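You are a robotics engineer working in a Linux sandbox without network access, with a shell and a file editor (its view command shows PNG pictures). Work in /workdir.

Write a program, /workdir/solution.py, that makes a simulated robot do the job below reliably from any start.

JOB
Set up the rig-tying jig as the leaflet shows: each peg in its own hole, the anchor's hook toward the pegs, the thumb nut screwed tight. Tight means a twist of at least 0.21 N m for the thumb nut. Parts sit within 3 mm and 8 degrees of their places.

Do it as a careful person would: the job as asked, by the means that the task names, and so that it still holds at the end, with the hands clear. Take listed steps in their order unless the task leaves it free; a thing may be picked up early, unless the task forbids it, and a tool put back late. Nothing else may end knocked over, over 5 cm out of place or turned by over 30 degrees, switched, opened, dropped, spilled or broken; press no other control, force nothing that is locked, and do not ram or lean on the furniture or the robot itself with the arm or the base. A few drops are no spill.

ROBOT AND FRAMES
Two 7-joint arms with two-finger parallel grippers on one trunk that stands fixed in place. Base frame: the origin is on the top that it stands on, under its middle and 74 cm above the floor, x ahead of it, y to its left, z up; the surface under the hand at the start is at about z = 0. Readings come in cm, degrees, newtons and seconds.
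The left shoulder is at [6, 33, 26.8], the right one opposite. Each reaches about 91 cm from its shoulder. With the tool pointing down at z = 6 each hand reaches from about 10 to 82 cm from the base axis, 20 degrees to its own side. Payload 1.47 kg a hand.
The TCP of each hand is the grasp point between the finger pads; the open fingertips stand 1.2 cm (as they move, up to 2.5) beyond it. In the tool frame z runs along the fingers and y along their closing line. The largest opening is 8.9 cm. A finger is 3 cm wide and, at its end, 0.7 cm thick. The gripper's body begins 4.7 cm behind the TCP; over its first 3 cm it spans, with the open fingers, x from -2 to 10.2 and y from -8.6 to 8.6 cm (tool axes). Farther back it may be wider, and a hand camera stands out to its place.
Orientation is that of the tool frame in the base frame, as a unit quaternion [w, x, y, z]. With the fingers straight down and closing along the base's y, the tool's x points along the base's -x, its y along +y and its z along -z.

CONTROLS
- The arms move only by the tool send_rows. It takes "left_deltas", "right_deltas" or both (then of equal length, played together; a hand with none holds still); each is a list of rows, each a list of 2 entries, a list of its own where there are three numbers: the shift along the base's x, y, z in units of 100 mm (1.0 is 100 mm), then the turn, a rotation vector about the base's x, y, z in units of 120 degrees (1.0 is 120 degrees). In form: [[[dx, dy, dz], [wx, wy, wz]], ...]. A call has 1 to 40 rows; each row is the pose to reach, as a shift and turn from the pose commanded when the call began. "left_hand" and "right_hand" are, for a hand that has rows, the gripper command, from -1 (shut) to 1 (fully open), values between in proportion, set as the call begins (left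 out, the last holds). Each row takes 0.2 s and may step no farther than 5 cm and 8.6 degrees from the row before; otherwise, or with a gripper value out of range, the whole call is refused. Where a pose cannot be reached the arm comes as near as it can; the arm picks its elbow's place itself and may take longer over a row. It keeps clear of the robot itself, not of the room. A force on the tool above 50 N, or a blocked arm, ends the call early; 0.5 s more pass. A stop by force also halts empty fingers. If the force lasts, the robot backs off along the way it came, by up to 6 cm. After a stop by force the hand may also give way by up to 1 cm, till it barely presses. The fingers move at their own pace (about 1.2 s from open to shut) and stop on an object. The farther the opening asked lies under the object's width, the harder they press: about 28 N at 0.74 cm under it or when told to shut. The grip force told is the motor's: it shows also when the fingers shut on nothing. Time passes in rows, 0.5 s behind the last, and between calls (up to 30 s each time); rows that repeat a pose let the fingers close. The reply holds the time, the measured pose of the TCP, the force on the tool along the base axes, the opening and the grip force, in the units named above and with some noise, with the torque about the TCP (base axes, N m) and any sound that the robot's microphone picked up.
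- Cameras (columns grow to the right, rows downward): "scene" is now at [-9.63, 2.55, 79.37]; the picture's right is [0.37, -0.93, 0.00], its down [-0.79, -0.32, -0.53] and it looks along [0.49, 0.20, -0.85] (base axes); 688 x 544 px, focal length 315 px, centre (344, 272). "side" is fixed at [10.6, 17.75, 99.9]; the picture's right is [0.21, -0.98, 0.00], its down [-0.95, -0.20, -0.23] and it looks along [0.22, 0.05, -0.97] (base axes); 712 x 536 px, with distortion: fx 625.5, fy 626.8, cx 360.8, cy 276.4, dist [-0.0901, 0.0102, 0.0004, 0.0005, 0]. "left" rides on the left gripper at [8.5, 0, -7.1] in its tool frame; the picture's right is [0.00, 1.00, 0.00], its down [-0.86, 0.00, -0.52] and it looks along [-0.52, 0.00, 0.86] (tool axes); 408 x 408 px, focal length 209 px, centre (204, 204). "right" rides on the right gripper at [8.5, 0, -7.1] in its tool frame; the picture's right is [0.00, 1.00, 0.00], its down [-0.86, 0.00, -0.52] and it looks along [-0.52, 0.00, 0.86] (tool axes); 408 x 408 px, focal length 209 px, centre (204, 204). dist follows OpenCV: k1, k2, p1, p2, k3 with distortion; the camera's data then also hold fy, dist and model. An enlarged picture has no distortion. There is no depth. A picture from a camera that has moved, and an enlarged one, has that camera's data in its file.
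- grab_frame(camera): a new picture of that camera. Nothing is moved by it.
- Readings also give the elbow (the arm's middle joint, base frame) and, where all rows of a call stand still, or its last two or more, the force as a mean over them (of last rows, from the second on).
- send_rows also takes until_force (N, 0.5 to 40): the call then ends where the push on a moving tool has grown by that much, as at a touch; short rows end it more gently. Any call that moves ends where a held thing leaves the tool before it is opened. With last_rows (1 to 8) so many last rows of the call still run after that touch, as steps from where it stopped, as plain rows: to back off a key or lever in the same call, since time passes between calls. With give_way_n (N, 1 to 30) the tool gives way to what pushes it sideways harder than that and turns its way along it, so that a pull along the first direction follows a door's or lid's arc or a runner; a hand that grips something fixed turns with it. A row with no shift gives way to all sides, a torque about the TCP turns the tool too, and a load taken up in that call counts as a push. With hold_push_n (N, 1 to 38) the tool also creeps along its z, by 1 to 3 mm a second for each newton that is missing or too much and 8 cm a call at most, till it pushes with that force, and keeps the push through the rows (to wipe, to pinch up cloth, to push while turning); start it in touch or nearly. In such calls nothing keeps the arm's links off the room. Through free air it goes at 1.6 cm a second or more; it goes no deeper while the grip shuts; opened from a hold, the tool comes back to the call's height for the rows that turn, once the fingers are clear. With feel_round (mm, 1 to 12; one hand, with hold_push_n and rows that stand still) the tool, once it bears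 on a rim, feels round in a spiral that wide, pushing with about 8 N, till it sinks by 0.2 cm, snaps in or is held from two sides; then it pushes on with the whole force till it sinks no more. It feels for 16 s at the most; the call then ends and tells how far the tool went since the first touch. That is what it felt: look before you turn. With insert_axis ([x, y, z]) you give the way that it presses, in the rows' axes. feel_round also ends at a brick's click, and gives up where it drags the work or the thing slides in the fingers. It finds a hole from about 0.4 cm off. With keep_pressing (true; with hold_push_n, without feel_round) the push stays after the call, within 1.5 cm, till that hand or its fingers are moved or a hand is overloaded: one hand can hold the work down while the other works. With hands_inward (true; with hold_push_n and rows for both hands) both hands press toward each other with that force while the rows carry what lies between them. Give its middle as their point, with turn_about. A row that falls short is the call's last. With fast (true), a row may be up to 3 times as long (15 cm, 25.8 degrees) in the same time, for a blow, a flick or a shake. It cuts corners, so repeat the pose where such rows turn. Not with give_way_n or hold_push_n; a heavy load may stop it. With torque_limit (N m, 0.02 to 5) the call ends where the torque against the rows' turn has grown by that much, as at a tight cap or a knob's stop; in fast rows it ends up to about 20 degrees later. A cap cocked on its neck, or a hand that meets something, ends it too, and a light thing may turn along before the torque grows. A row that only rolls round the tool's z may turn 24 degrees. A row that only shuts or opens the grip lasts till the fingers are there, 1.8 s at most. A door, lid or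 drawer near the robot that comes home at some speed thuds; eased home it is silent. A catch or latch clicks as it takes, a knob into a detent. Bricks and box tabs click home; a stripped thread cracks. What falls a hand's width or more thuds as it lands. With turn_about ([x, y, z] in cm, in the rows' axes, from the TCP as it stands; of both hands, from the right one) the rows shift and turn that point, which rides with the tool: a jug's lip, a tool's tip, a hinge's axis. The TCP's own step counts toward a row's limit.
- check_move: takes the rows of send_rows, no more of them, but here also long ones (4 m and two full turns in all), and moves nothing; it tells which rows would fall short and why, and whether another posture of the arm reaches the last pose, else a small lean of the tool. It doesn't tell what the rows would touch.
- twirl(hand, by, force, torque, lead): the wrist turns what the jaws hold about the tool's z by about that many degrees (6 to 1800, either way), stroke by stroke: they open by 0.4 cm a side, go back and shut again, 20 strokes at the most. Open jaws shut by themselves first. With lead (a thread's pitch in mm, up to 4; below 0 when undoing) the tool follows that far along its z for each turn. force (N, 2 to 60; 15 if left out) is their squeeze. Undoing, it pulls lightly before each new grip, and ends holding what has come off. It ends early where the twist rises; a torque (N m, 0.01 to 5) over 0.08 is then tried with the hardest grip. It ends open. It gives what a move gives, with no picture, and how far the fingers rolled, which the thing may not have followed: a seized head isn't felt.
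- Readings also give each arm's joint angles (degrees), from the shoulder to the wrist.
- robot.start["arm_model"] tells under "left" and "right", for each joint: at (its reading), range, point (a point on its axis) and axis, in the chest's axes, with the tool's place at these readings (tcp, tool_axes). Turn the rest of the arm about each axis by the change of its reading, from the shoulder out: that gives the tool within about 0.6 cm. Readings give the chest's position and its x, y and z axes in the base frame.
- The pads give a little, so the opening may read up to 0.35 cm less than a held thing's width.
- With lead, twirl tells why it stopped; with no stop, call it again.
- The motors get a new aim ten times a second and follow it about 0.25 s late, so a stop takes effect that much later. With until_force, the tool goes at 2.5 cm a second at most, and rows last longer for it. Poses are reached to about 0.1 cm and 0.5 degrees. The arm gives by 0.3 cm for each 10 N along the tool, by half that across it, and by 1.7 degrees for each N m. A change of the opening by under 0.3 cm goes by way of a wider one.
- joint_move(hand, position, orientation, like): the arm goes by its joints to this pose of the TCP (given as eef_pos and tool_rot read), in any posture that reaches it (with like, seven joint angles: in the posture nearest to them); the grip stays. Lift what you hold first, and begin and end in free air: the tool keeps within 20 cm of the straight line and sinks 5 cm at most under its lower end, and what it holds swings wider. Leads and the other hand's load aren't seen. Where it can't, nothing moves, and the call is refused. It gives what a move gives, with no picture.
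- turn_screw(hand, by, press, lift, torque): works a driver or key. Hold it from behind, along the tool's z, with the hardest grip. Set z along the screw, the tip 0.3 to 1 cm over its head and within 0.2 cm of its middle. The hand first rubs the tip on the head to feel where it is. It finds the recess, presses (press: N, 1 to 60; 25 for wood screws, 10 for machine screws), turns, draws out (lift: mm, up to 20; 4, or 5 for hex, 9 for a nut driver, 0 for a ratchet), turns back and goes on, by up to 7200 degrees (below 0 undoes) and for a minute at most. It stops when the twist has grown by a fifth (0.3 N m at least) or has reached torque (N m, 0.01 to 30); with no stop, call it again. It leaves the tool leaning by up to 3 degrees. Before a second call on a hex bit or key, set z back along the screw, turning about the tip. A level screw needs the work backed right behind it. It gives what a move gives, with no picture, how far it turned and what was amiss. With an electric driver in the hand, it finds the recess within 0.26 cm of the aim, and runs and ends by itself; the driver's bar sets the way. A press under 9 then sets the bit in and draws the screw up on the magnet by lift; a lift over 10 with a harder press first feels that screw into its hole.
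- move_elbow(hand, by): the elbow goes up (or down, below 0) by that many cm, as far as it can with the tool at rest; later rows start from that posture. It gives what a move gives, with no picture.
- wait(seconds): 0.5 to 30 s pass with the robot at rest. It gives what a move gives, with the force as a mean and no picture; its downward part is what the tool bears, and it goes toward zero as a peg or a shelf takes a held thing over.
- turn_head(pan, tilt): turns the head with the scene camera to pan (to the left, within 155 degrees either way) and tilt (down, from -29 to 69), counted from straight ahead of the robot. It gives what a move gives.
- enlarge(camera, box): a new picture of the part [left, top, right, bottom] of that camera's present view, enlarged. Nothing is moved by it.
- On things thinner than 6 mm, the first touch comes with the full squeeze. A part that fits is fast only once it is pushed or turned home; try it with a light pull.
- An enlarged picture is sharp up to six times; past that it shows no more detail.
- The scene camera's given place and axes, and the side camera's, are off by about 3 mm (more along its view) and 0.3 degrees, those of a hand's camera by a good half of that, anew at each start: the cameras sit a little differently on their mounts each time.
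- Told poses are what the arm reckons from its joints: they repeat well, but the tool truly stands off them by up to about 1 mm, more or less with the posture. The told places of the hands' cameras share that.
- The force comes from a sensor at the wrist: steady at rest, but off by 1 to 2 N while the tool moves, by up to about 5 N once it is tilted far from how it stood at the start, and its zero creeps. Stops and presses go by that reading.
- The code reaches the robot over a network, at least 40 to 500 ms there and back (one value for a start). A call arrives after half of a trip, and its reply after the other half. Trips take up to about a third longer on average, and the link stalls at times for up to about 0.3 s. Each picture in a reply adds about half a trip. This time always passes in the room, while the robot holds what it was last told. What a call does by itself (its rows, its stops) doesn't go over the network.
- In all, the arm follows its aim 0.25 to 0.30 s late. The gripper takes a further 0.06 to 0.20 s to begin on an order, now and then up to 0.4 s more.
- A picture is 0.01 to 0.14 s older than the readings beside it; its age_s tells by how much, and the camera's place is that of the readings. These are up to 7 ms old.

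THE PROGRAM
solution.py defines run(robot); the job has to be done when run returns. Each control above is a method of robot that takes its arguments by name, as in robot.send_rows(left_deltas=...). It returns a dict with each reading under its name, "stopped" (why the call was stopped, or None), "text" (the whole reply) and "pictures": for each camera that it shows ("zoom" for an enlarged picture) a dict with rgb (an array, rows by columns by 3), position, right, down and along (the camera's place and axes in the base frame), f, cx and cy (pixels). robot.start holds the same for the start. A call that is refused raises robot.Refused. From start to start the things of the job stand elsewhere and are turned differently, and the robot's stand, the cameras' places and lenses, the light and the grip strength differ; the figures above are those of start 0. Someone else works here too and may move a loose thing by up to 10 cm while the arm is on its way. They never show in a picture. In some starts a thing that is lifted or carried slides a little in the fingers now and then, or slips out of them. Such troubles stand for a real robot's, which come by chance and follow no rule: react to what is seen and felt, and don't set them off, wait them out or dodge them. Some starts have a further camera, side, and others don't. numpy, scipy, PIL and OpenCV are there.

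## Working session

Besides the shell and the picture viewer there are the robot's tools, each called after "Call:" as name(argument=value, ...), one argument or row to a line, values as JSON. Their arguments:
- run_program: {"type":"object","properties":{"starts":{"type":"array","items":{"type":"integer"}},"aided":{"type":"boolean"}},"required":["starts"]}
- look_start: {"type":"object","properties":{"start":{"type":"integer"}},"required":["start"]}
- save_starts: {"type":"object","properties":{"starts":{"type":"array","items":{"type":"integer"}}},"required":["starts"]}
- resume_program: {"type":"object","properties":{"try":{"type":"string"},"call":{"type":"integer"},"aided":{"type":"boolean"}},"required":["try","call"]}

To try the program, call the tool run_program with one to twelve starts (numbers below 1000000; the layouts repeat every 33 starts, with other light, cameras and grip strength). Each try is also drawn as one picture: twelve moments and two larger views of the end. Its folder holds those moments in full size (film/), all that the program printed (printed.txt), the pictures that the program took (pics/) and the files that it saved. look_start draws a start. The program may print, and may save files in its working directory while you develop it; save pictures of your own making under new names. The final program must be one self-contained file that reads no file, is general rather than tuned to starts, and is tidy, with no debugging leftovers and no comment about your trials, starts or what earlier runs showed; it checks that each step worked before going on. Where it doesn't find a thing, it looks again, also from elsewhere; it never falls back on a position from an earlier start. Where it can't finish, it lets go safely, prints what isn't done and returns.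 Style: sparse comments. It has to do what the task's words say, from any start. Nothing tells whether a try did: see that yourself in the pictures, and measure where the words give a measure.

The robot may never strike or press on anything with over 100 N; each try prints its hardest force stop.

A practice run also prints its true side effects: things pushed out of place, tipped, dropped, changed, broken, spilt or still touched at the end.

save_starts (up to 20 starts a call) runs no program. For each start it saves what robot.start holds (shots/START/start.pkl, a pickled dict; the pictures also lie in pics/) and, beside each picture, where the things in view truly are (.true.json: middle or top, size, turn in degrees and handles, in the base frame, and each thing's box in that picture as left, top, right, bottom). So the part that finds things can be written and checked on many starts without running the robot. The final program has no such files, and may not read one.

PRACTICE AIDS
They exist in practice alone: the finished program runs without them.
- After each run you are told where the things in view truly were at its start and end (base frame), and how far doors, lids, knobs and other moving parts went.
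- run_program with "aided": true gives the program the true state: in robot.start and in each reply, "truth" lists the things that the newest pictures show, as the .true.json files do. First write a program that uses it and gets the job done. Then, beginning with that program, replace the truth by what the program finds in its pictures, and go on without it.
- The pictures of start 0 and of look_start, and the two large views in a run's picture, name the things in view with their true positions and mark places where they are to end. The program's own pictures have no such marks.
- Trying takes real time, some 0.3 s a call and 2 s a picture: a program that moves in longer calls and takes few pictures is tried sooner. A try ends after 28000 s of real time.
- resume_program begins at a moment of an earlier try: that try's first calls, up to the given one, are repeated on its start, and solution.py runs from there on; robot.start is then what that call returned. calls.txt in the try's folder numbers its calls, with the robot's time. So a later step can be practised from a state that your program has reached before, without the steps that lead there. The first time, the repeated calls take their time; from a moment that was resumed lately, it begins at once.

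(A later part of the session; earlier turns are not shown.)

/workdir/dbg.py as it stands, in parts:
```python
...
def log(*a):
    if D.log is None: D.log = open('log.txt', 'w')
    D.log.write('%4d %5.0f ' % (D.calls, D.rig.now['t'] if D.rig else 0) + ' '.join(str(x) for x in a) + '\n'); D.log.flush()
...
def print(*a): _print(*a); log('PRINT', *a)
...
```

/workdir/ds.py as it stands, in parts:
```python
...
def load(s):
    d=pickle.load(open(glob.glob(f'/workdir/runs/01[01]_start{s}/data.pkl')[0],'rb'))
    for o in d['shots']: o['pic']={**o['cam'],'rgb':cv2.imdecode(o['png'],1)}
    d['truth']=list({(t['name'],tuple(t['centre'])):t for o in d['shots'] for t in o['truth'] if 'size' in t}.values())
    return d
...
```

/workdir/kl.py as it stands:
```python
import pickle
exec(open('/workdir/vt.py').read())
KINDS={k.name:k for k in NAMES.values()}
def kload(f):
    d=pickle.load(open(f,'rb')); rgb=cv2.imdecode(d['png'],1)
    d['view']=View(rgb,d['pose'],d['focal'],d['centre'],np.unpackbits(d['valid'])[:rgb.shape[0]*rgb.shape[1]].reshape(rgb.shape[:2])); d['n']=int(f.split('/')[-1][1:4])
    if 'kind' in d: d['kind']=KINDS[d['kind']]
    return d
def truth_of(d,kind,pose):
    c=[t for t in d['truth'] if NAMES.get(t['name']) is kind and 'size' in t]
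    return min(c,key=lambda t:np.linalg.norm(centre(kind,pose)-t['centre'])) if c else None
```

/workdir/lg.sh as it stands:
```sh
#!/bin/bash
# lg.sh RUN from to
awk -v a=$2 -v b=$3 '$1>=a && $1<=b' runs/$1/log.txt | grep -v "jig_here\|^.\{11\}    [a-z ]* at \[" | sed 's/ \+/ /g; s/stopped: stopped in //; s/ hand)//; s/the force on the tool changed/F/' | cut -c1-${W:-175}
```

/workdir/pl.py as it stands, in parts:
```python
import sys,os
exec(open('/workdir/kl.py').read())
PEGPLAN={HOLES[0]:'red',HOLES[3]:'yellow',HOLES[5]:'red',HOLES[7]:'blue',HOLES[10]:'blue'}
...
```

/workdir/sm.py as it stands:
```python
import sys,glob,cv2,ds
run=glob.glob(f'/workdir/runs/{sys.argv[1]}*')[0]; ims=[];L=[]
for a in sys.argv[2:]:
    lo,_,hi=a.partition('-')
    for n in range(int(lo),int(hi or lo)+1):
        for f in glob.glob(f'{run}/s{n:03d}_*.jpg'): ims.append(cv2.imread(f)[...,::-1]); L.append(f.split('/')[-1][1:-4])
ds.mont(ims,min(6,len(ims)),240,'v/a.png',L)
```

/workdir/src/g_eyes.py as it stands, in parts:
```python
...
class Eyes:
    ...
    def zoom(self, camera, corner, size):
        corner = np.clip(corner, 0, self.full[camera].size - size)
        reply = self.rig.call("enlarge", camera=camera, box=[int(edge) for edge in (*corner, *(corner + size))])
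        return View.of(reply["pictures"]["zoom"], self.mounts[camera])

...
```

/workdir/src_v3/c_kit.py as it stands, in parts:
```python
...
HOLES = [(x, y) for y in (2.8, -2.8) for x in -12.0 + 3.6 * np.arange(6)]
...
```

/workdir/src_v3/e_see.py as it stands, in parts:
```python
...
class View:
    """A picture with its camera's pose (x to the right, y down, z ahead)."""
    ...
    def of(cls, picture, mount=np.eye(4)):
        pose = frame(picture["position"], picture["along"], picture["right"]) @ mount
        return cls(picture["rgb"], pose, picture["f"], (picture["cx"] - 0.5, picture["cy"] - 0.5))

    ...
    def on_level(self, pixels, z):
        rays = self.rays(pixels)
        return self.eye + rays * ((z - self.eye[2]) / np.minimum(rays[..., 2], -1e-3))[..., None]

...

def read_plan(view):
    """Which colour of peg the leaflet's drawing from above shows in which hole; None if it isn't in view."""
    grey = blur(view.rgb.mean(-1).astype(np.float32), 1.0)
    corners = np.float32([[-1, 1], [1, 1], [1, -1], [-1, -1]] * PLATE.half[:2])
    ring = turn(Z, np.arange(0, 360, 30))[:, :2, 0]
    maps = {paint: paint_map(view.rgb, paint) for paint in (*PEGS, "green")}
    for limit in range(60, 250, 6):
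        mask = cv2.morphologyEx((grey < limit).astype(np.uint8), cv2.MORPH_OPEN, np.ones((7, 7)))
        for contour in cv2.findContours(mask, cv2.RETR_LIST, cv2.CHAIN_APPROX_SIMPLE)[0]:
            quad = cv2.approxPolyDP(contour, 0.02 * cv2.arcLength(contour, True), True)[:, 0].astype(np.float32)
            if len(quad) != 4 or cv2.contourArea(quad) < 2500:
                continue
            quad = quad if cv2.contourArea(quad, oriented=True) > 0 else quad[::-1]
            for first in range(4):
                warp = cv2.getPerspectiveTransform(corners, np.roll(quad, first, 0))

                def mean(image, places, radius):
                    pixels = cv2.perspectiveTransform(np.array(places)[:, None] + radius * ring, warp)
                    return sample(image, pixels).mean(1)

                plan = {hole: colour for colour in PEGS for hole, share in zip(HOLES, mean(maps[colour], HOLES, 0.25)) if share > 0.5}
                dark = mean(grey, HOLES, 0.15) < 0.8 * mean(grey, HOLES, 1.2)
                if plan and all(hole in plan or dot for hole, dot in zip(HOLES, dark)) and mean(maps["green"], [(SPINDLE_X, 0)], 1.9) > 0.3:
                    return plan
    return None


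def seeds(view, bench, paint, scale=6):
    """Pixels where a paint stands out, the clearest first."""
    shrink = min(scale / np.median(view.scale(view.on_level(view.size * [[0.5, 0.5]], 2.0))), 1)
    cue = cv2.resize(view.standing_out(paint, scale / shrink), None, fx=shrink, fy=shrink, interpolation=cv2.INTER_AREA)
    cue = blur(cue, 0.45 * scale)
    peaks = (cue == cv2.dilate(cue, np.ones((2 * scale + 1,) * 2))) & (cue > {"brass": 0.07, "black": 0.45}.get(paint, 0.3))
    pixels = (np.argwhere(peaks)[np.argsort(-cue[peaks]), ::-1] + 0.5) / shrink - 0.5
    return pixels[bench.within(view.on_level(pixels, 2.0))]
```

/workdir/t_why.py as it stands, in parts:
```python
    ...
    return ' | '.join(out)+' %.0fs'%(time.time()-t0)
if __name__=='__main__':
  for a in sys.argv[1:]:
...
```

View /workdir/v/a.png

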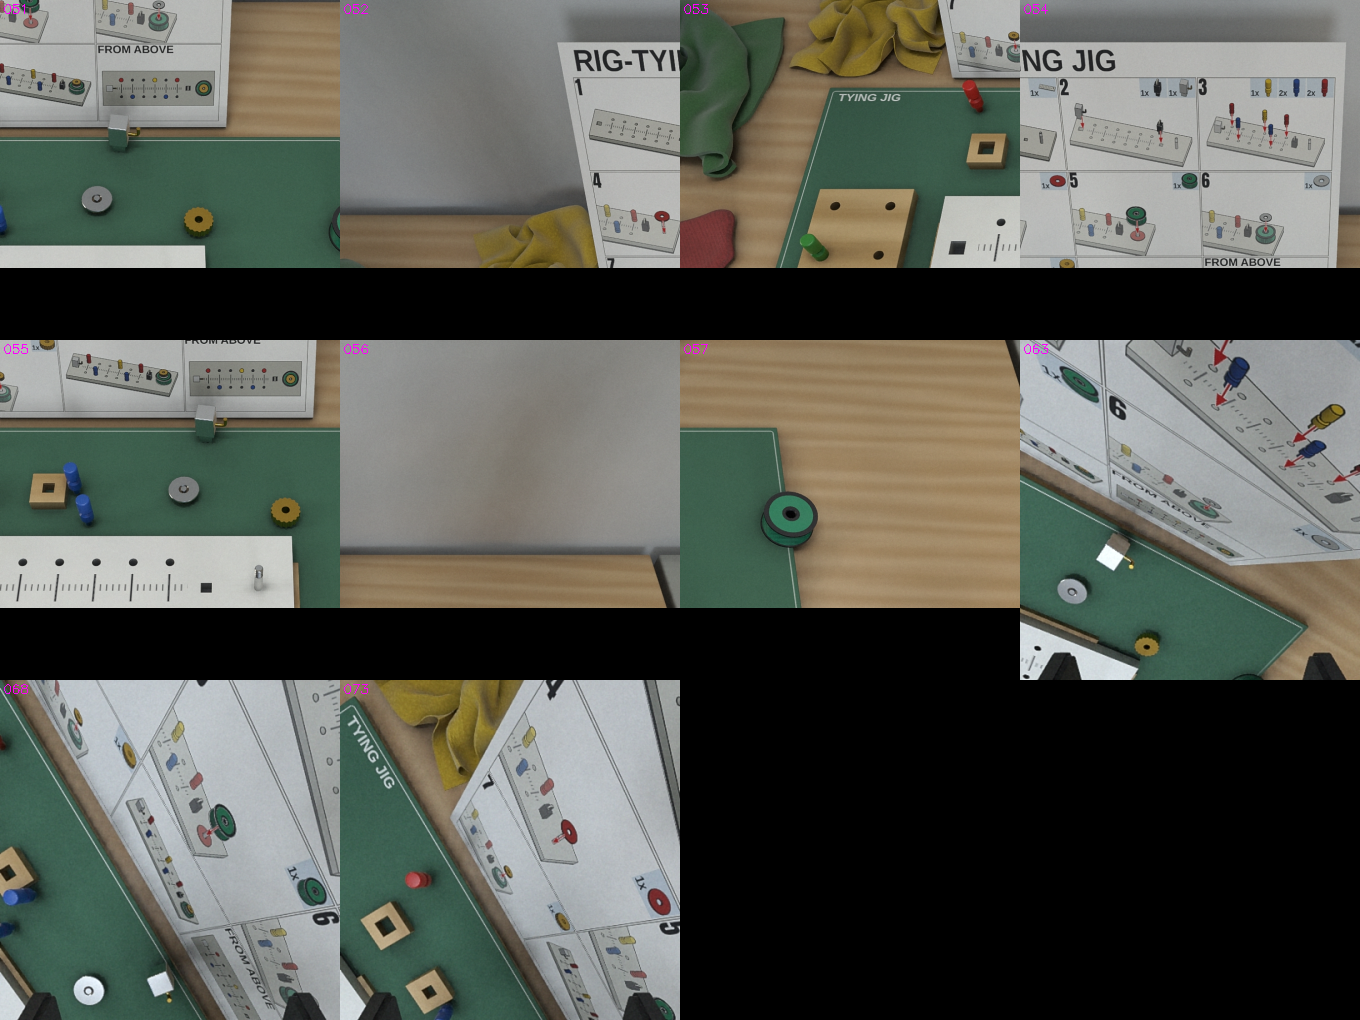

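```bash
cd /workdir && cat > t_leaf.py <<'EOF'
exec(open('/workdir/kl.py').read())
import json
def pic(f):
    j=json.load(open(f.replace('.png','.json'))); j['rgb']=cv2.imread(f)[...,::-1].copy(); return j
EOF
cat runs/020_start3/pics/051_zoom.json | head -c 600; echo; grep -n "enlarge" runs/020_start3/calls.txt | head -30; python - <<'EOF'
exec(open('/workdir/t_leaf.py').read())
im=cv2.imread('/workdir/runs/020_start3/pics/051_zoom.png'); print(im.shape)
cv2.imwrite('/workdir/v/a.png',cv2.resize(im[60:330,150:500],None,fx=3,fy=3))
EOF
```

```text
{"position": [-9.35, 0.01, 79.15], "right": [0.0013, -1.0, 0.0], "down": [-0.8667, -0.0011, -0.4988], "along": [0.4988, 0.0006, -0.8667], "f": 1781.2, "cx": 311.4, "cy": 528.1, "age_s": 0.032}
9:9 16.6 s enlarge
13:13 24.1 s enlarge
17:17 30.8 s enlarge
21:21 37.9 s enlarge
28:28 53.9 s enlarge
32:32 60.4 s enlarge
36:36 67.3 s enlarge
40:40 74.2 s enlarge
41:41 74.4 s enlarge
42:42 74.6 s enlarge
43:43 74.7 s enlarge
44:44 74.9 s enlarge
45:45 75.1 s enlarge
46:46 75.2 s enlarge
51:51 83.1 s enlarge
55:55 88.6 s enlarge
59:59 94.6 s enlarge
(544, 688, 3)
```

View /workdir/v/a.png

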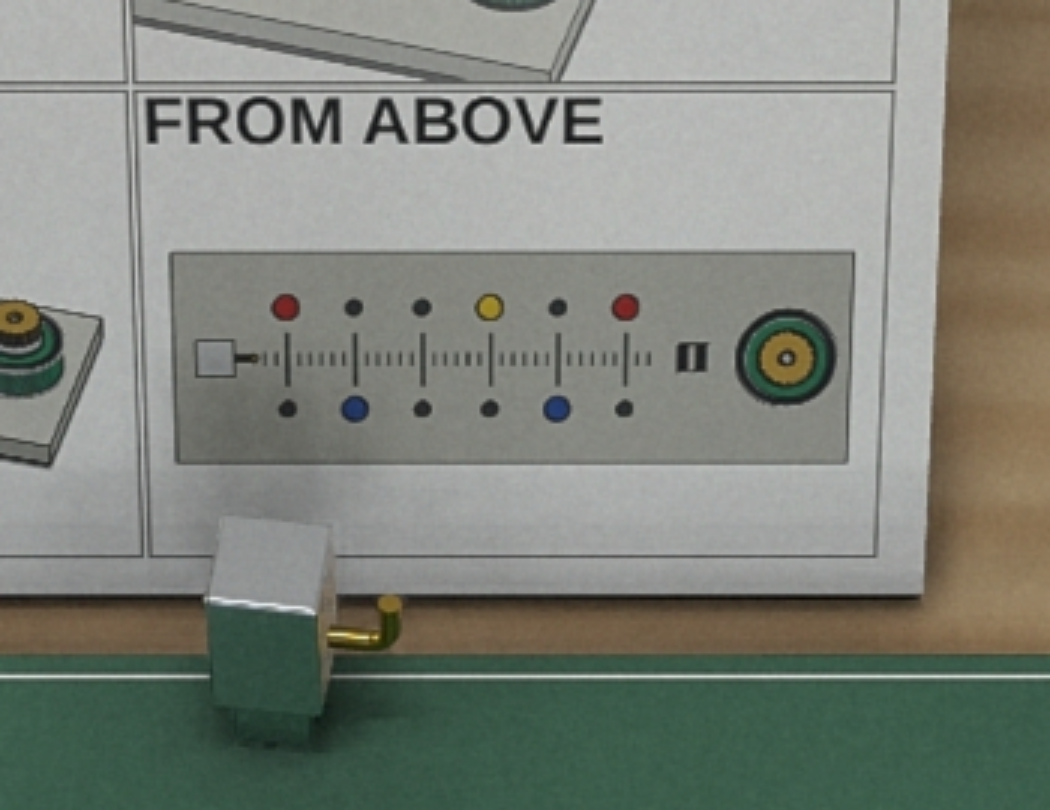

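```bash
cd /workdir && python - <<'EOF'
p='src/e_see.py'; s=open(p).read()
s=s.replace('''    for limit in range(60, 250, 6):
        mask = cv2.morphologyEx((grey < limit).astype(np.uint8), cv2.MORPH_OPEN, np.ones((7, 7)))
        for contour in cv2.findContours(mask, cv2.RETR_LIST, cv2.CHAIN_APPROX_SIMPLE)[0]:
            quad = cv2.approxPolyDP(contour, 0.02 * cv2.arcLength(contour, True), True)[:, 0].astype(np.float32)
''','''    slope = np.hypot(*np.gradient(np.log(grey + 10)))
    masks = [cv2.morphologyEx(np.uint8(grey < limit), cv2.MORPH_OPEN, np.ones((7, 7))) for limit in range(60, 250, 6)]
    for mask in masks + [np.uint8(slope > limit) for limit in (0.05, 0.035, 0.025, 0.015)]:
        for contour in map(cv2.convexHull, cv2.findContours(mask, cv2.RETR_LIST, cv2.CHAIN_APPROX_SIMPLE)[0]):
            quad = cv2.approxPolyDP(contour, 0.02 * cv2.arcLength(contour, True), True)[:, 0].astype(np.float32)
''')
open(p,'w').write(s)
EOF
cat >> t_leaf.py <<'EOF'
import inspect
src=open('/workdir/src/e_see.py').read(); fn=src[src.index('def read_plan'):src.index('def seeds')]
exec(fn.replace('def read_plan','def rp_a').replace("masks + [np.uint8(slope > limit) for limit in (0.05, 0.035, 0.025, 0.015)]","masks"))
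exec(fn.replace('def read_plan(view)','def rp_b(view,L)').replace("masks + [np.uint8(slope > limit) for limit in (0.05, 0.035, 0.025, 0.015)]","[np.uint8(slope > L)]"))
PEGPLAN={HOLES[0]:'red',HOLES[3]:'yellow',HOLES[5]:'red',HOLES[7]:'blue',HOLES[10]:'blue'}
tell=lambda p:'-' if p is None else 'ok' if p==PEGPLAN else 'WRONG'
if __name__=='__main__':
  for run in sorted(glob.glob('/workdir/runs/0[12]*')):
    fs=[f for f in sorted(glob.glob(run+'/pics/*zoom.png'))[:16] if json.load(open(f.replace('.png','.json')))['position'][2]>70]
    hand=[f for f in sorted(glob.glob(run+'/pics/*zoom.png'))[:16] if f not in fs]
    fs=[f for f in fs if len(hand)>=6 and f>hand[5]]
    if not fs: continue
    v=View.of(pic(fs[0])); t0=time.time(); print(run.split('/')[-1],tell(rp_a(v)),[tell(rp_b(v,L)) for L in (.05,.035,.025,.015)],'%.1f'%(time.time()-t0),v.rgb.mean().round())
EOF
python t_leaf.py
```

```text
011_start6 ok ['ok', 'ok', 'ok', 'ok'] 0.2 130.0
012_start0 ok ['ok', 'ok', '-', 'ok'] 0.2 131.0
012_start11 ok ['ok', 'ok', 'ok', 'ok'] 0.2 134.0
012_start13 ok ['ok', '-', '-', 'ok'] 0.2 156.0
012_start17 ok ['ok', 'ok', 'ok', 'ok'] 0.2 108.0
012_start19 ok ['ok', 'ok', 'ok', 'ok'] 0.2 144.0
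012_start2 ok ['ok', 'ok', '-', 'ok'] 0.2 138.0
012_start5 ok ['ok', 'ok', 'ok', 'ok'] 0.2 145.0
012_start9 ok ['ok', 'ok', 'ok', 'ok'] 0.2 140.0
014_start10 ok ['ok', 'ok', 'ok', 'ok'] 0.2 133.0
014_start12 ok ['ok', '-', 'ok', 'ok'] 0.2 144.0
014_start13 ok ['ok', 'ok', 'ok', 'ok'] 0.2 156.0
014_start14 ok ['ok', 'ok', '-', 'ok'] 0.2 132.0
014_start15 ok ['ok', 'ok', 'ok', 'ok'] 0.2 130.0
014_start16 ok ['ok', 'ok', 'ok', '-'] 0.2 138.0
014_start17 ok ['ok', 'ok', 'ok', 'ok'] 0.2 108.0
014_start18 ok ['ok', 'ok', 'ok', 'ok'] 0.2 126.0
014_start2 ok ['ok', 'ok', 'ok', 'ok'] 0.2 138.0
014_start7 ok ['ok', 'ok', 'ok', 'ok'] 0.3 178.0
014_start8 ok ['ok', 'ok', 'ok', 'ok'] 0.2 137.0
014_start9 ok ['ok', 'ok', 'ok', 'ok'] 0.2 140.0
020_start1 ok ['ok', 'ok', 'ok', 'ok'] 0.2 124.0
020_start10 ok ['ok', 'ok', 'ok', 'ok'] 0.2 133.0
020_start13 ok ['ok', 'ok', 'ok', 'ok'] 0.2 156.0
020_start15 ok ['ok', 'ok', 'ok', 'ok'] 0.2 130.0
020_start17 ok ['ok', 'ok', 'ok', 'ok'] 0.2 108.0
020_start3 - ['ok', 'ok', 'ok', 'ok'] 0.3 113.0
020_start35 ok ['ok', 'ok', 'ok', '-'] 0.2 135.0
020_start4 ok ['ok', 'ok', 'ok', 'ok'] 0.2 139.0
020_start42 ok ['ok', 'ok', 'ok', 'ok'] 0.2 127.0
020_start47 ok ['ok', 'ok', 'ok', 'ok'] 0.2 141.0
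020_start49 ok ['ok', 'ok', 'ok', 'ok'] 0.2 122.0
020_start7 ok ['ok', 'ok', 'ok', 'ok'] 0.3 179.0
```

```bash
cd /workdir && python - <<'EOF'
import json,glob
for s in (0,10,13,15,16):
    for f in glob.glob(f'shots/{s}/pics/*scene*.true.json'):
        d=json.load(open(f))
        for t in (d if isinstance(d,list) else d.get('things',[])):
            if 'leaflet' in t['name'] or 'kit board' in t['name']: print(s,t)
EOF
grep -c "slipped" runs/0[12]*/log.txt | grep -v ":0"; W=200 ./lg.sh 020_start10 205 292 | grep -v "^ *[0-9]* [0-9]* plan.*None" | head -50; python sm.py 020_start10 38-53
```

```text
0 {'name': 'jig kit board', 'centre': [35.2, 23.0, 1.3], 'size': [68.0, 32.0, 2.6], 'yaw': -90.0, 'tilt': 0, 'foot_top_z': [0.0, 2.6], 'box': [237, 204, 461, 367]}
10 {'name': 'jig kit board', 'centre': [35.2, 3.0, 1.3], 'size': [68.0, 32.0, 2.6], 'yaw': -90.0, 'tilt': 0, 'foot_top_z': [0.0, 2.6], 'box': [222, 223, 441, 311]}
10 {'name': 'jig leaflet', 'centre': [62.7, 3.0, 13.3], 'size': [42.0, 19.3, 26.5], 'yaw': -90.0, 'tilt': 0, 'foot_top_z': [0.0, 26.5], 'box': [267, 129, 396, 223]}
13 {'name': 'jig leaflet', 'centre': [62.5, 2.4, 13.3], 'size': [42.0, 19.3, 26.5], 'yaw': -90.0, 'tilt': 0, 'foot_top_z': [0.0, 26.5], 'box': [308, 146, 440, 246]}
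13 {'name': 'jig kit board', 'centre': [35.2, 3.0, 1.3], 'size': [68.0, 32.0, 2.6], 'yaw': -90.0, 'tilt': 0, 'foot_top_z': [0.0, 2.6], 'box': [244, 231, 461, 340]}
15 {'name': 'jig leaflet', 'centre': [62.9, 6.1, 13.3], 'size': [42.0, 19.3, 26.5], 'yaw': -90.0, 'tilt': 0, 'foot_top_z': [0.0, 26.5], 'box': [326, 126, 451, 239]}
15 {'name': 'jig kit board', 'centre': [35.2, 8.0, 1.3], 'size': [68.0, 32.0, 2.6], 'yaw': -90.0, 'tilt': 0, 'foot_top_z': [0.0, 2.6], 'box': [266, 210, 468, 338]}
16 {'name': 'jig leaflet', 'centre': [58.4, 1.6, 13.3], 'size': [42.0, 19.3, 26.5], 'yaw': -91.0, 'tilt': 0, 'foot_top_z': [0.0, 26.5], 'box': [333, 103, 493, 229]}
16 {'name': 'jig kit board', 'centre': [30.2, 3.0, 1.3], 'size': [68.0, 32.0, 2.6], 'yaw': -90.0, 'tilt': 0, 'foot_top_z': [0.0, 2.6], 'box': [261, 197, 487, 336]}
runs/012_start2/log.txt:2
runs/012_start5/log.txt:2
runs/014_start10/log.txt:1
runs/014_start18/log.txt:2
runs/014_start2/log.txt:2
runs/020_start10/log.txt:3
 207 364 closed blue peg moved [0. 0.08 0. ] [-0. 0.1 -0.1] at [16.94 18.17 0.7 ] tilt 90 yaw -92 ERR [-0.06 -0.03 -0. ] (tilt 90 yaw 62.0) sc 5.1 e 0.60 p 0.34 #37
 209 367 in_hand blue peg moved [-0.01 -0.02 -0.01] [ 0. 0.1 -0.1] at [16.94 18.13 11.52] tilt 90 yaw -79 ERR [-0.06 -0.07 0.02] (tilt 90 yaw 62.0) sc 6.6 e 0.64 p 0.44 #38
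 209 367 taken, opening 1.4 force 25.3
 211 369 in_hand blue peg moved [-0.01 -0.03 -0.08] [ 0. 0.1 -0.1] at [45.63 2.83 11.58] tilt 90 yaw -94 ERR [-0.07 -0.07 0.08] (tilt 90 yaw 30.0) sc 7.0 e 0.64 p 0.51 #39
 214 379 send_rows {'until_force': 3} row 20 (right: the force on the tool change pos [45.43 3.41 3.96] F [ 0.6 -0.6 0.3] []
 216 382 FILL blue peg 1
 216 382 plan 2s blue peg right cost 7.5 tilt 45 -> 45 w 1.4/3.0 aside -1.00 gc 2.6 gap 9.9 tcp [44.43 4.97 4.15] z1
 220 388 refresh blue peg at [45.53 2.99 2.1 ] tilt 95 yaw 119 ERR [-0.07 -0.01 0.2 ] (tilt 90 yaw 30.0) sc 11.5 e 0.74 p 0.90 #40
 227 400 closed blue peg moved [ 0.01 -0.01 0.01] [ 0.2 -0. -0.2] at [45.48 2.95 2.1 ] tilt 95 yaw -65 ERR [-0.02 -0.05 0.2 ] (tilt 90 yaw 31.0) sc 8.7 e 0.60 p 0.81 #41
 229 402 in_hand blue peg moved [ 0.01 0.01 -0. ] [-0. -0. 0.] at [45.48 2.96 11.55] tilt 95 yaw -66 ERR [-0.02 -0.04 0.25] (tilt 90 yaw 31.0) sc 7.9 e 0.58 p 0.76 #42
 229 402 taken, opening 1.4 force 26.2
 230 406 TROUBLE in joint_move a part slipped out of the fingers
 230 406 from [ 62. 31. 5. 81. -20. 96. 62.] [34. 9. 19.] to [ 62. 31. 4. 81. -20. 96. 61.] [34. 9. 19.] gaps [8.9 8.9 8.9 8.9 8.9] open 0.32
 230 406 PRINT Trying again: a part slipped out of the fingers.
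 231 407 FILL blue peg 2
 234 411 check blue peg home False lift 0.53 at [27.28 0.56 4.75] tilt 0 yaw -90 ERR [ -0.12 -10.84 0.55] (tilt 0 yaw -7.0) sc -3.8 e 0.17 p 0.00 #43
 243 418 spot 4.9s #44 eye [-9.16 0. 79.04] missing ['blue peg']
 247 434 spot 2.8s #45 eye [30.42 7.22 25.85] missing ['blue peg']
 251 444 spot 1.9s #46 eye [22.15 2.59 25.86] missing ['blue peg']
 259 462 spot 1.8s #47 eye [22.38 54.48 25.58] missing ['blue peg']
 268 480 spot 2.4s #48 eye [ 21.96 -51.47 25.86] missing ['blue peg']
 273 493 spot 5.2s #49 eye [44.31 2.91 25.92] missing ['blue peg']
 277 505 spot 1.8s #50 eye [32.89 -9.6 25.9 ] missing ['blue peg']
 281 516 spot 7.2s #51 eye [33.05 15.59 25.85] missing ['blue peg']
 285 531 spot 3.7s #52 eye [ 34.72 -18.49 25.88] missing []
 289 561 refresh blue peg at [51.91 -6.11 0.7 ] tilt 90 yaw 90 ERR [-0.09 0.09 -0. ] (tilt 90 yaw 0.0) sc 11.5 e 0.76 p 0.73 #53
 289 561 DRAG 0s None
 289 561 PRINT Trying again: the blue peg can't be taken where it lies.
 289 561 FILL blue peg 3
```

View /workdir/v/a.png

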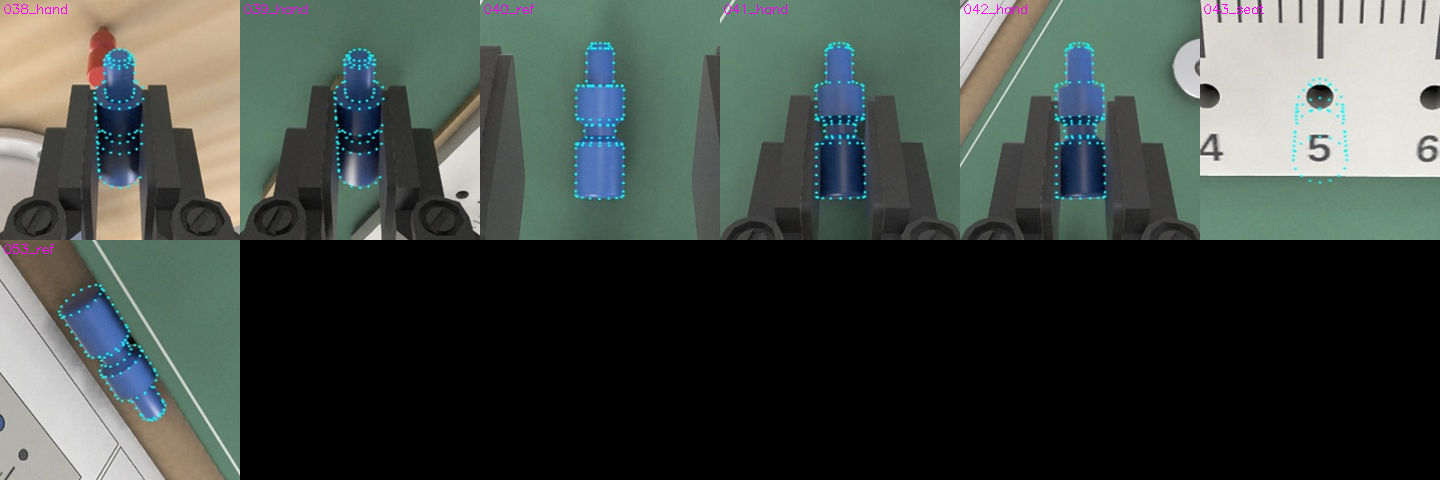

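```bash
cd /workdir && python - <<'EOF'
__name__='x'
exec(open('/workdir/t_leaf.py').read())
v=View.of(pic('runs/020_start3/pics/054_zoom.png')); g=v.rgb.mean(-1)
col=g[:, 300]; print(np.argmax(np.diff(col[:150])), v.on_level(np.array([[300,np.argmax(np.diff(col[:150]))+.5]]),26.5))
v=View.of(pic('runs/020_start3/pics/051_zoom.png')); g=v.rgb.mean(-1)
col=g[:, 380]; k=200+np.argmin(np.diff(col[200:270])); print(k, v.on_level(np.array([[380,k+.5]]),0.1))
EOF
W=220 ./lg.sh 020_start13 165 215 | head -50;  W=220 ./lg.sh 020_start17 170 200 | head -30
```

```text
85 [[68.86  8.99 26.5 ]]
257 [[53.63 -3.79  0.1 ]]
 171 292 closed blue peg moved [-0.1 0.02 -0.1 ] [-0.5 0. 0.5] at [17.01 29.76 0.7 ] tilt 90 yaw -50 ERR [ 0.21 0.16 -0. ] (tilt 90 yaw -53.0) sc 10.9 e 0.74 p 0.62 #33
 173 294 in_hand blue peg moved [-0. 0.03 0. ] [-0.1 0. 0. ] at [16.96 29.77 11.48] tilt 90 yaw -46 ERR [0.16 0.07 0.08] (tilt 90 yaw -53.0) sc 10.3 e 0.70 p 0.64 #34
 173 294 taken, opening 1.4 force 25.0
 175 297 in_hand blue peg moved [-0.02 -0.03 -0.01] [0. 0. 0.] at [45.68 2.93 11.47] tilt 90 yaw 10 ERR [ 0.38 0.33 -0.13] (tilt 90 yaw -31.0) sc 10.9 e 0.72 p 0.68 #35
 178 307 send_rows {'until_force': 3} row 24 (left: F pos [46.33 4.07 4.05] F [-0.3 -0.2 0.8] []
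 180 310 FILL blue peg 1
 180 310 plan 2s blue peg left cost 7.7 tilt 30 -> 60 w 1.4/3.0 aside 1.00 gc 2.1 gap 9.9 tcp [44.89 1.56 4.16] z1
 184 317 refresh blue peg at [45.27 2.74 1.9 ] tilt 90 yaw 60 ERR [-0.13 0.04 -0. ] (tilt 90 yaw -31.0) sc 11.4 e 0.73 p 0.92 #36
 190 327 closed blue peg moved [ 0.18 0.02 -0.09] [-0. 0.3 -0. ] at [45.13 2.58 1.89] tilt 90 yaw 2 ERR [-0.27 -0.12 -0.01] (tilt 90 yaw -31.0) sc 6.6 e 0.72 p 0.70 #37
 192 329 in_hand blue peg moved [ 0.02 -0.02 0.03] [ 0. 0.1 -0. ] at [45.18 2.55 11.57] tilt 89 yaw 37 ERR [-0.22 -0.25 -0.03] (tilt 90 yaw -31.0) sc 6.5 e 0.73 p 0.62 #38
 192 329 taken, opening 1.4 force 25.3
 192 329 PRINT Trying again: the blue peg can't be put there as it is held.
 194 331 in_hand blue peg moved [0.02 0.01 0.04] [-0. 0.1 -0. ] at [45.71 3.02 11.52] tilt 90 yaw 85 ERR [-0.29 -0.18 -0.08] (tilt 90 yaw -31.0) sc 5.3 e 0.64 p 0.62 #39
 197 341 send_rows {'until_force': 3} row 21 (left: F pos [44.97 1.67 4.21] F [0. 0.1 0.4] []
 199 343 FILL blue peg 2
 199 343 plan 2s blue peg left cost 7.3 tilt 30 -> 60 w 1.4/3.0 aside 1.00 gc 2.1 gap 9.9 tcp [44.89 1.56 4.16] z1
 202 347 refresh blue peg at [45.79 3.13 1.9 ] tilt 90 yaw 60 ERR [-0.11 0.03 0. ] (tilt 90 yaw -31.0) sc 10.9 e 0.70 p 0.91 #40
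 209 359 closed blue peg moved [ 0.23 0. -0.12] [-0.1 0.3 -0.1] at [45.63 2.91 1.89] tilt 90 yaw 6 ERR [-0.27 -0.19 -0.01] (tilt 90 yaw -31.0) sc 6.6 e 0.72 p 0.68 #41
 211 361 in_hand blue peg moved [ 0. -0.01 0. ] [0. 0.1 0. ] at [45.7 2.93 11.5 ] tilt 89 yaw 22 ERR [-0.2 -0.27 0. ] (tilt 90 yaw -31.0) sc 5.6 e 0.66 p 0.64 #42
 211 361 taken, opening 1.4 force 25.3
 211 361 PRINT Trying again: the blue peg can't be put there as it is held.
 213 362 in_hand blue peg moved [0. 0. 0.01] [0. 0.1 0. ] at [45.74 2.97 11.47] tilt 90 yaw 63 ERR [-0.16 -0.23 -0.03] (tilt 90 yaw -32.0) sc 6.1 e 0.70 p 0.65 #43
 174 324 closed blue peg moved [ 0. 0.09 -0.01] [-0. 0.1 0.3] at [24.18 22.86 1.91] tilt 90 yaw 76 ERR [ 0.08 -0.14 0.01] (tilt 90 yaw -67.0) sc 11.6 e 0.71 p 0.85 #34
 176 326 in_hand blue peg moved [-0. -0.02 0.04] [ 0. 0. -0.1] at [24.19 22.88 11.47] tilt 90 yaw 71 ERR [-0.01 -0.12 -0.03] (tilt 90 yaw -67.0) sc 12.0 e 0.72 p 0.86 #35
 176 326 taken, opening 1.4 force 21.5
 178 329 in_hand blue peg moved [0.01 0.01 0.14] [-0. 0. 0.] at [45.65 3.02 11.4 ] tilt 90 yaw 0 ERR [-0.05 -0.08 -0.1 ] (tilt 90 yaw -111.0) sc 10.2 e 0.66 p 0.78 #36
 181 340 send_rows {'until_force': 3} row 20 (right: the force on the tool change pos [43.01 4. 4.07] F [ 0. -0.1 0.3] []
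 183 343 FILL blue peg 1
 183 343 plan 2s blue peg right cost 7.9 tilt 30 -> 60 w 1.4/3.0 aside 1.00 gc 2.1 gap 9.4 tcp [44.19 3.51 4.16] z1
 186 350 refresh blue peg at [45.74 2.84 1.9 ] tilt 90 yaw -20 ERR [ 0.04 -0.16 -0. ] (tilt 90 yaw -111.0) sc 12.1 e 0.76 p 0.91 #37
 193 362 closed blue peg moved [ 0.01 -0.06 -0. ] [-0.2 0.1 -0.4] at [45.72 2.82 1.9 ] tilt 90 yaw 39 ERR [ 0.02 -0.08 -0. ] (tilt 90 yaw -110.0) sc 7.8 e 0.84 p 0.65 #38
 195 365 in_hand blue peg moved [0. 0. 0.01] [-0. 0. -0.] at [45.7 2.8 11.52] tilt 90 yaw 25 ERR [ 0. -0.1 0.02] (tilt 90 yaw -110.0) sc 7.9 e 0.84 p 0.64 #39
 195 365 taken, opening 1.4 force 21.0
 198 372 in_hand blue peg moved [ 0.4 0.11 -0.15] [-0. 0.1 0.1] at [27.37 0.39 12.01] tilt 0 yaw 135 ERR [-0.03 -0.11 0.31] (tilt 0 yaw 49.0) sc 8.2 e 0.84 p 0.65 #40
 198 372 PRINT Trying again: the blue peg can't be put there as it is held.
```

```bash
cd /workdir && grep "check" runs/020_start47/log.txt | sed 's/ \+/ /g' | cut -c1-150 | head -24; python sm.py 020_start47 66-78 117 119
```

```text
 91 176 check anchor home True lift -0.11 at [30.1 38.11 4.02] tilt 0 yaw -90 ERR [-0.1 0.01 -0.08] (tilt 0 yaw -89.0) sc 8.9 e 0.81 p 0.49 #9
 123 228 check guide home True lift -0.02 at [30.15 13.27 4.63] tilt 0 yaw -90 ERR [-0.05 -0.13 0.13] (tilt 0 yaw 90.0) sc 7.4 e 0.73 p 0.41 #17
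 148 277 check red peg home True lift -0.18 at [32.98 34.93 4. ] tilt 0 yaw -90 ERR [-0.02 -0.07 -0.2 ] (tilt 0 yaw 169.0) sc 8.8 e 0.80 p 0.82 #23
 169 318 check blue peg home True lift -0.16 at [27.39 31.34 4.05] tilt 0 yaw -90 ERR [-0.01 -0.06 -0.15] (tilt 0 yaw -92.0) sc 8.4 e 0.74 p 0.87 #29
 196 374 check yellow peg home True lift -0.12 at [33.08 24.1 4.14] tilt 0 yaw -90 ERR [ 0.08 -0.1 -0.06] (tilt 0 yaw 84.0) sc 8.3 e 0.73 p 0.79 #35
 223 429 check blue peg home True lift -0.23 at [27.32 20.59 3.96] tilt 0 yaw -90 ERR [-0.08 -0.01 -0.24] (tilt 0 yaw 136.0) sc 7.2 e 0.71 p 0.90 #41
 247 474 check red peg home True lift -0.26 at [32.89 16.99 3.95] tilt 0 yaw -90 ERR [-0.11 -0.01 -0.25] (tilt 0 yaw 156.0) sc 7.1 e 0.74 p 0.79 #47
 271 520 check felt pad home True lift -0.10 at [30.11 8.39 3.22] tilt 0 yaw -90 ERR [-0.09 -0.01 -0.18] (tilt 0 yaw -45.0) sc 12.3 e 0.78 p 0.73 #52
 296 577 check spool home True lift -0.01 at [30.13 8.38 4.57] tilt 0 yaw -90 ERR [-0.07 -0.02 -0.03] (tilt 0 yaw 51.0) sc 53.3 e 0.90 p 0.90 #58
 319 615 check brake disc home True lift -0.00 at [30.1 8.41 5.75] tilt 0 yaw -90 ERR [-0.1 0.01 -0.05] (tilt 0 yaw -120.0) sc 9.5 e 0.82 p 0.45 #63
 350 838 check thumb nut home True lift 0.02 at [30.07 8.35 6.64] tilt 0 yaw -90 ERR [-0.03 -0.05 -0.06] (tilt 0 yaw 65.0) sc 10.7 e 0.77 p 0.78 #69
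 354 844 check anchor home True lift -0.17 at [30.05 38.06 3.94] tilt 1 yaw -89 ERR [-0.05 -0.04 -0.16] (tilt 0 yaw -90.0) sc 6.5 e 0.72 p 0.38 #70
 358 851 check guide home True lift 0.01 at [30.13 13.28 4.63] tilt 0 yaw -89 ERR [-0.07 -0.12 0.13] (tilt 0 yaw 90.0) sc 9.9 e 0.80 p 0.47 #71
 362 857 check red peg home False lift 0.53 at [33.15 34.84 4.78] tilt 1 yaw -90 ERR [ 0.25 -0.16 0.58] (tilt 0 yaw 169.0) sc 4.7 e 0.54 p 0.66 #72
 366 864 check blue peg home True lift -0.22 at [27.27 31.31 4.03] tilt 0 yaw -90 ERR [-0.13 -0.09 -0.17] (tilt 0 yaw -92.0) sc 7.3 e 0.75 p 0.85 #73
 370 870 check yellow peg home True lift -0.01 at [32.98 24.12 4.34] tilt 0 yaw -90 ERR [ 0.08 -0.08 0.14] (tilt 0 yaw 84.0) sc 5.7 e 0.59 p 0.73 #74
 374 876 check blue peg home True lift -0.24 at [27.26 20.53 3.99] tilt 0 yaw -90 ERR [-0.14 0.03 -0.21] (tilt 0 yaw 136.0) sc 7.7 e 0.77 p 0.87 #75
 378 882 check red peg home False lift 0.39 at [33.04 16.82 4.62] tilt 1 yaw -90 ERR [ 0.14 -0.08 0.42] (tilt 0 yaw 156.0) sc 4.3 e 0.51 p 0.69 #76
 382 889 check thumb nut home True lift 0.06 at [30.1 8.33 6.75] tilt 0 yaw -90 ERR [-0. -0.07 0.05] (tilt 0 yaw 65.0) sc 10.6 e 0.76 p 0.77 #77
 386 899 check red peg home False lift 0.36 at [33.06 34.83 4.6 ] tilt 1 yaw -90 ERR [ 0.16 -0.17 0.4 ] (tilt 0 yaw 169.0) sc 5.5 e 0.57 p 0.75 #78
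 406 930 check red peg home True lift 0.13 at [33.09 34.87 4.37] tilt 1 yaw -90 ERR [ 0.09 -0.13 0.17] (tilt 0 yaw 163.0) sc 5.1 e 0.53 p 0.76 #83
 409 934 check red peg home False lift -0.21 at [32.98 16.92 4.02] tilt 2 yaw -90 ERR [ 0.08 0.02 -0.18] (tilt 0 yaw 156.0) sc 3.6 e 0.48 p 0.71 #84
 413 939 check red peg home True lift -0.31 at [32.9 16.98 3.91] tilt 1 yaw -90 ERR [ 0. 0.08 -0.29] (tilt 0 yaw 156.0) sc 7.1 e 0.77 p 0.76 #86
 417 946 check anchor home True lift -0.18 at [30.06 38.07 3.96] tilt 1 yaw -89 ERR [-0.04 -0.03 -0.14] (tilt 0 yaw -90.0) sc 6.1 e 0.69 p 0.38 #87
```

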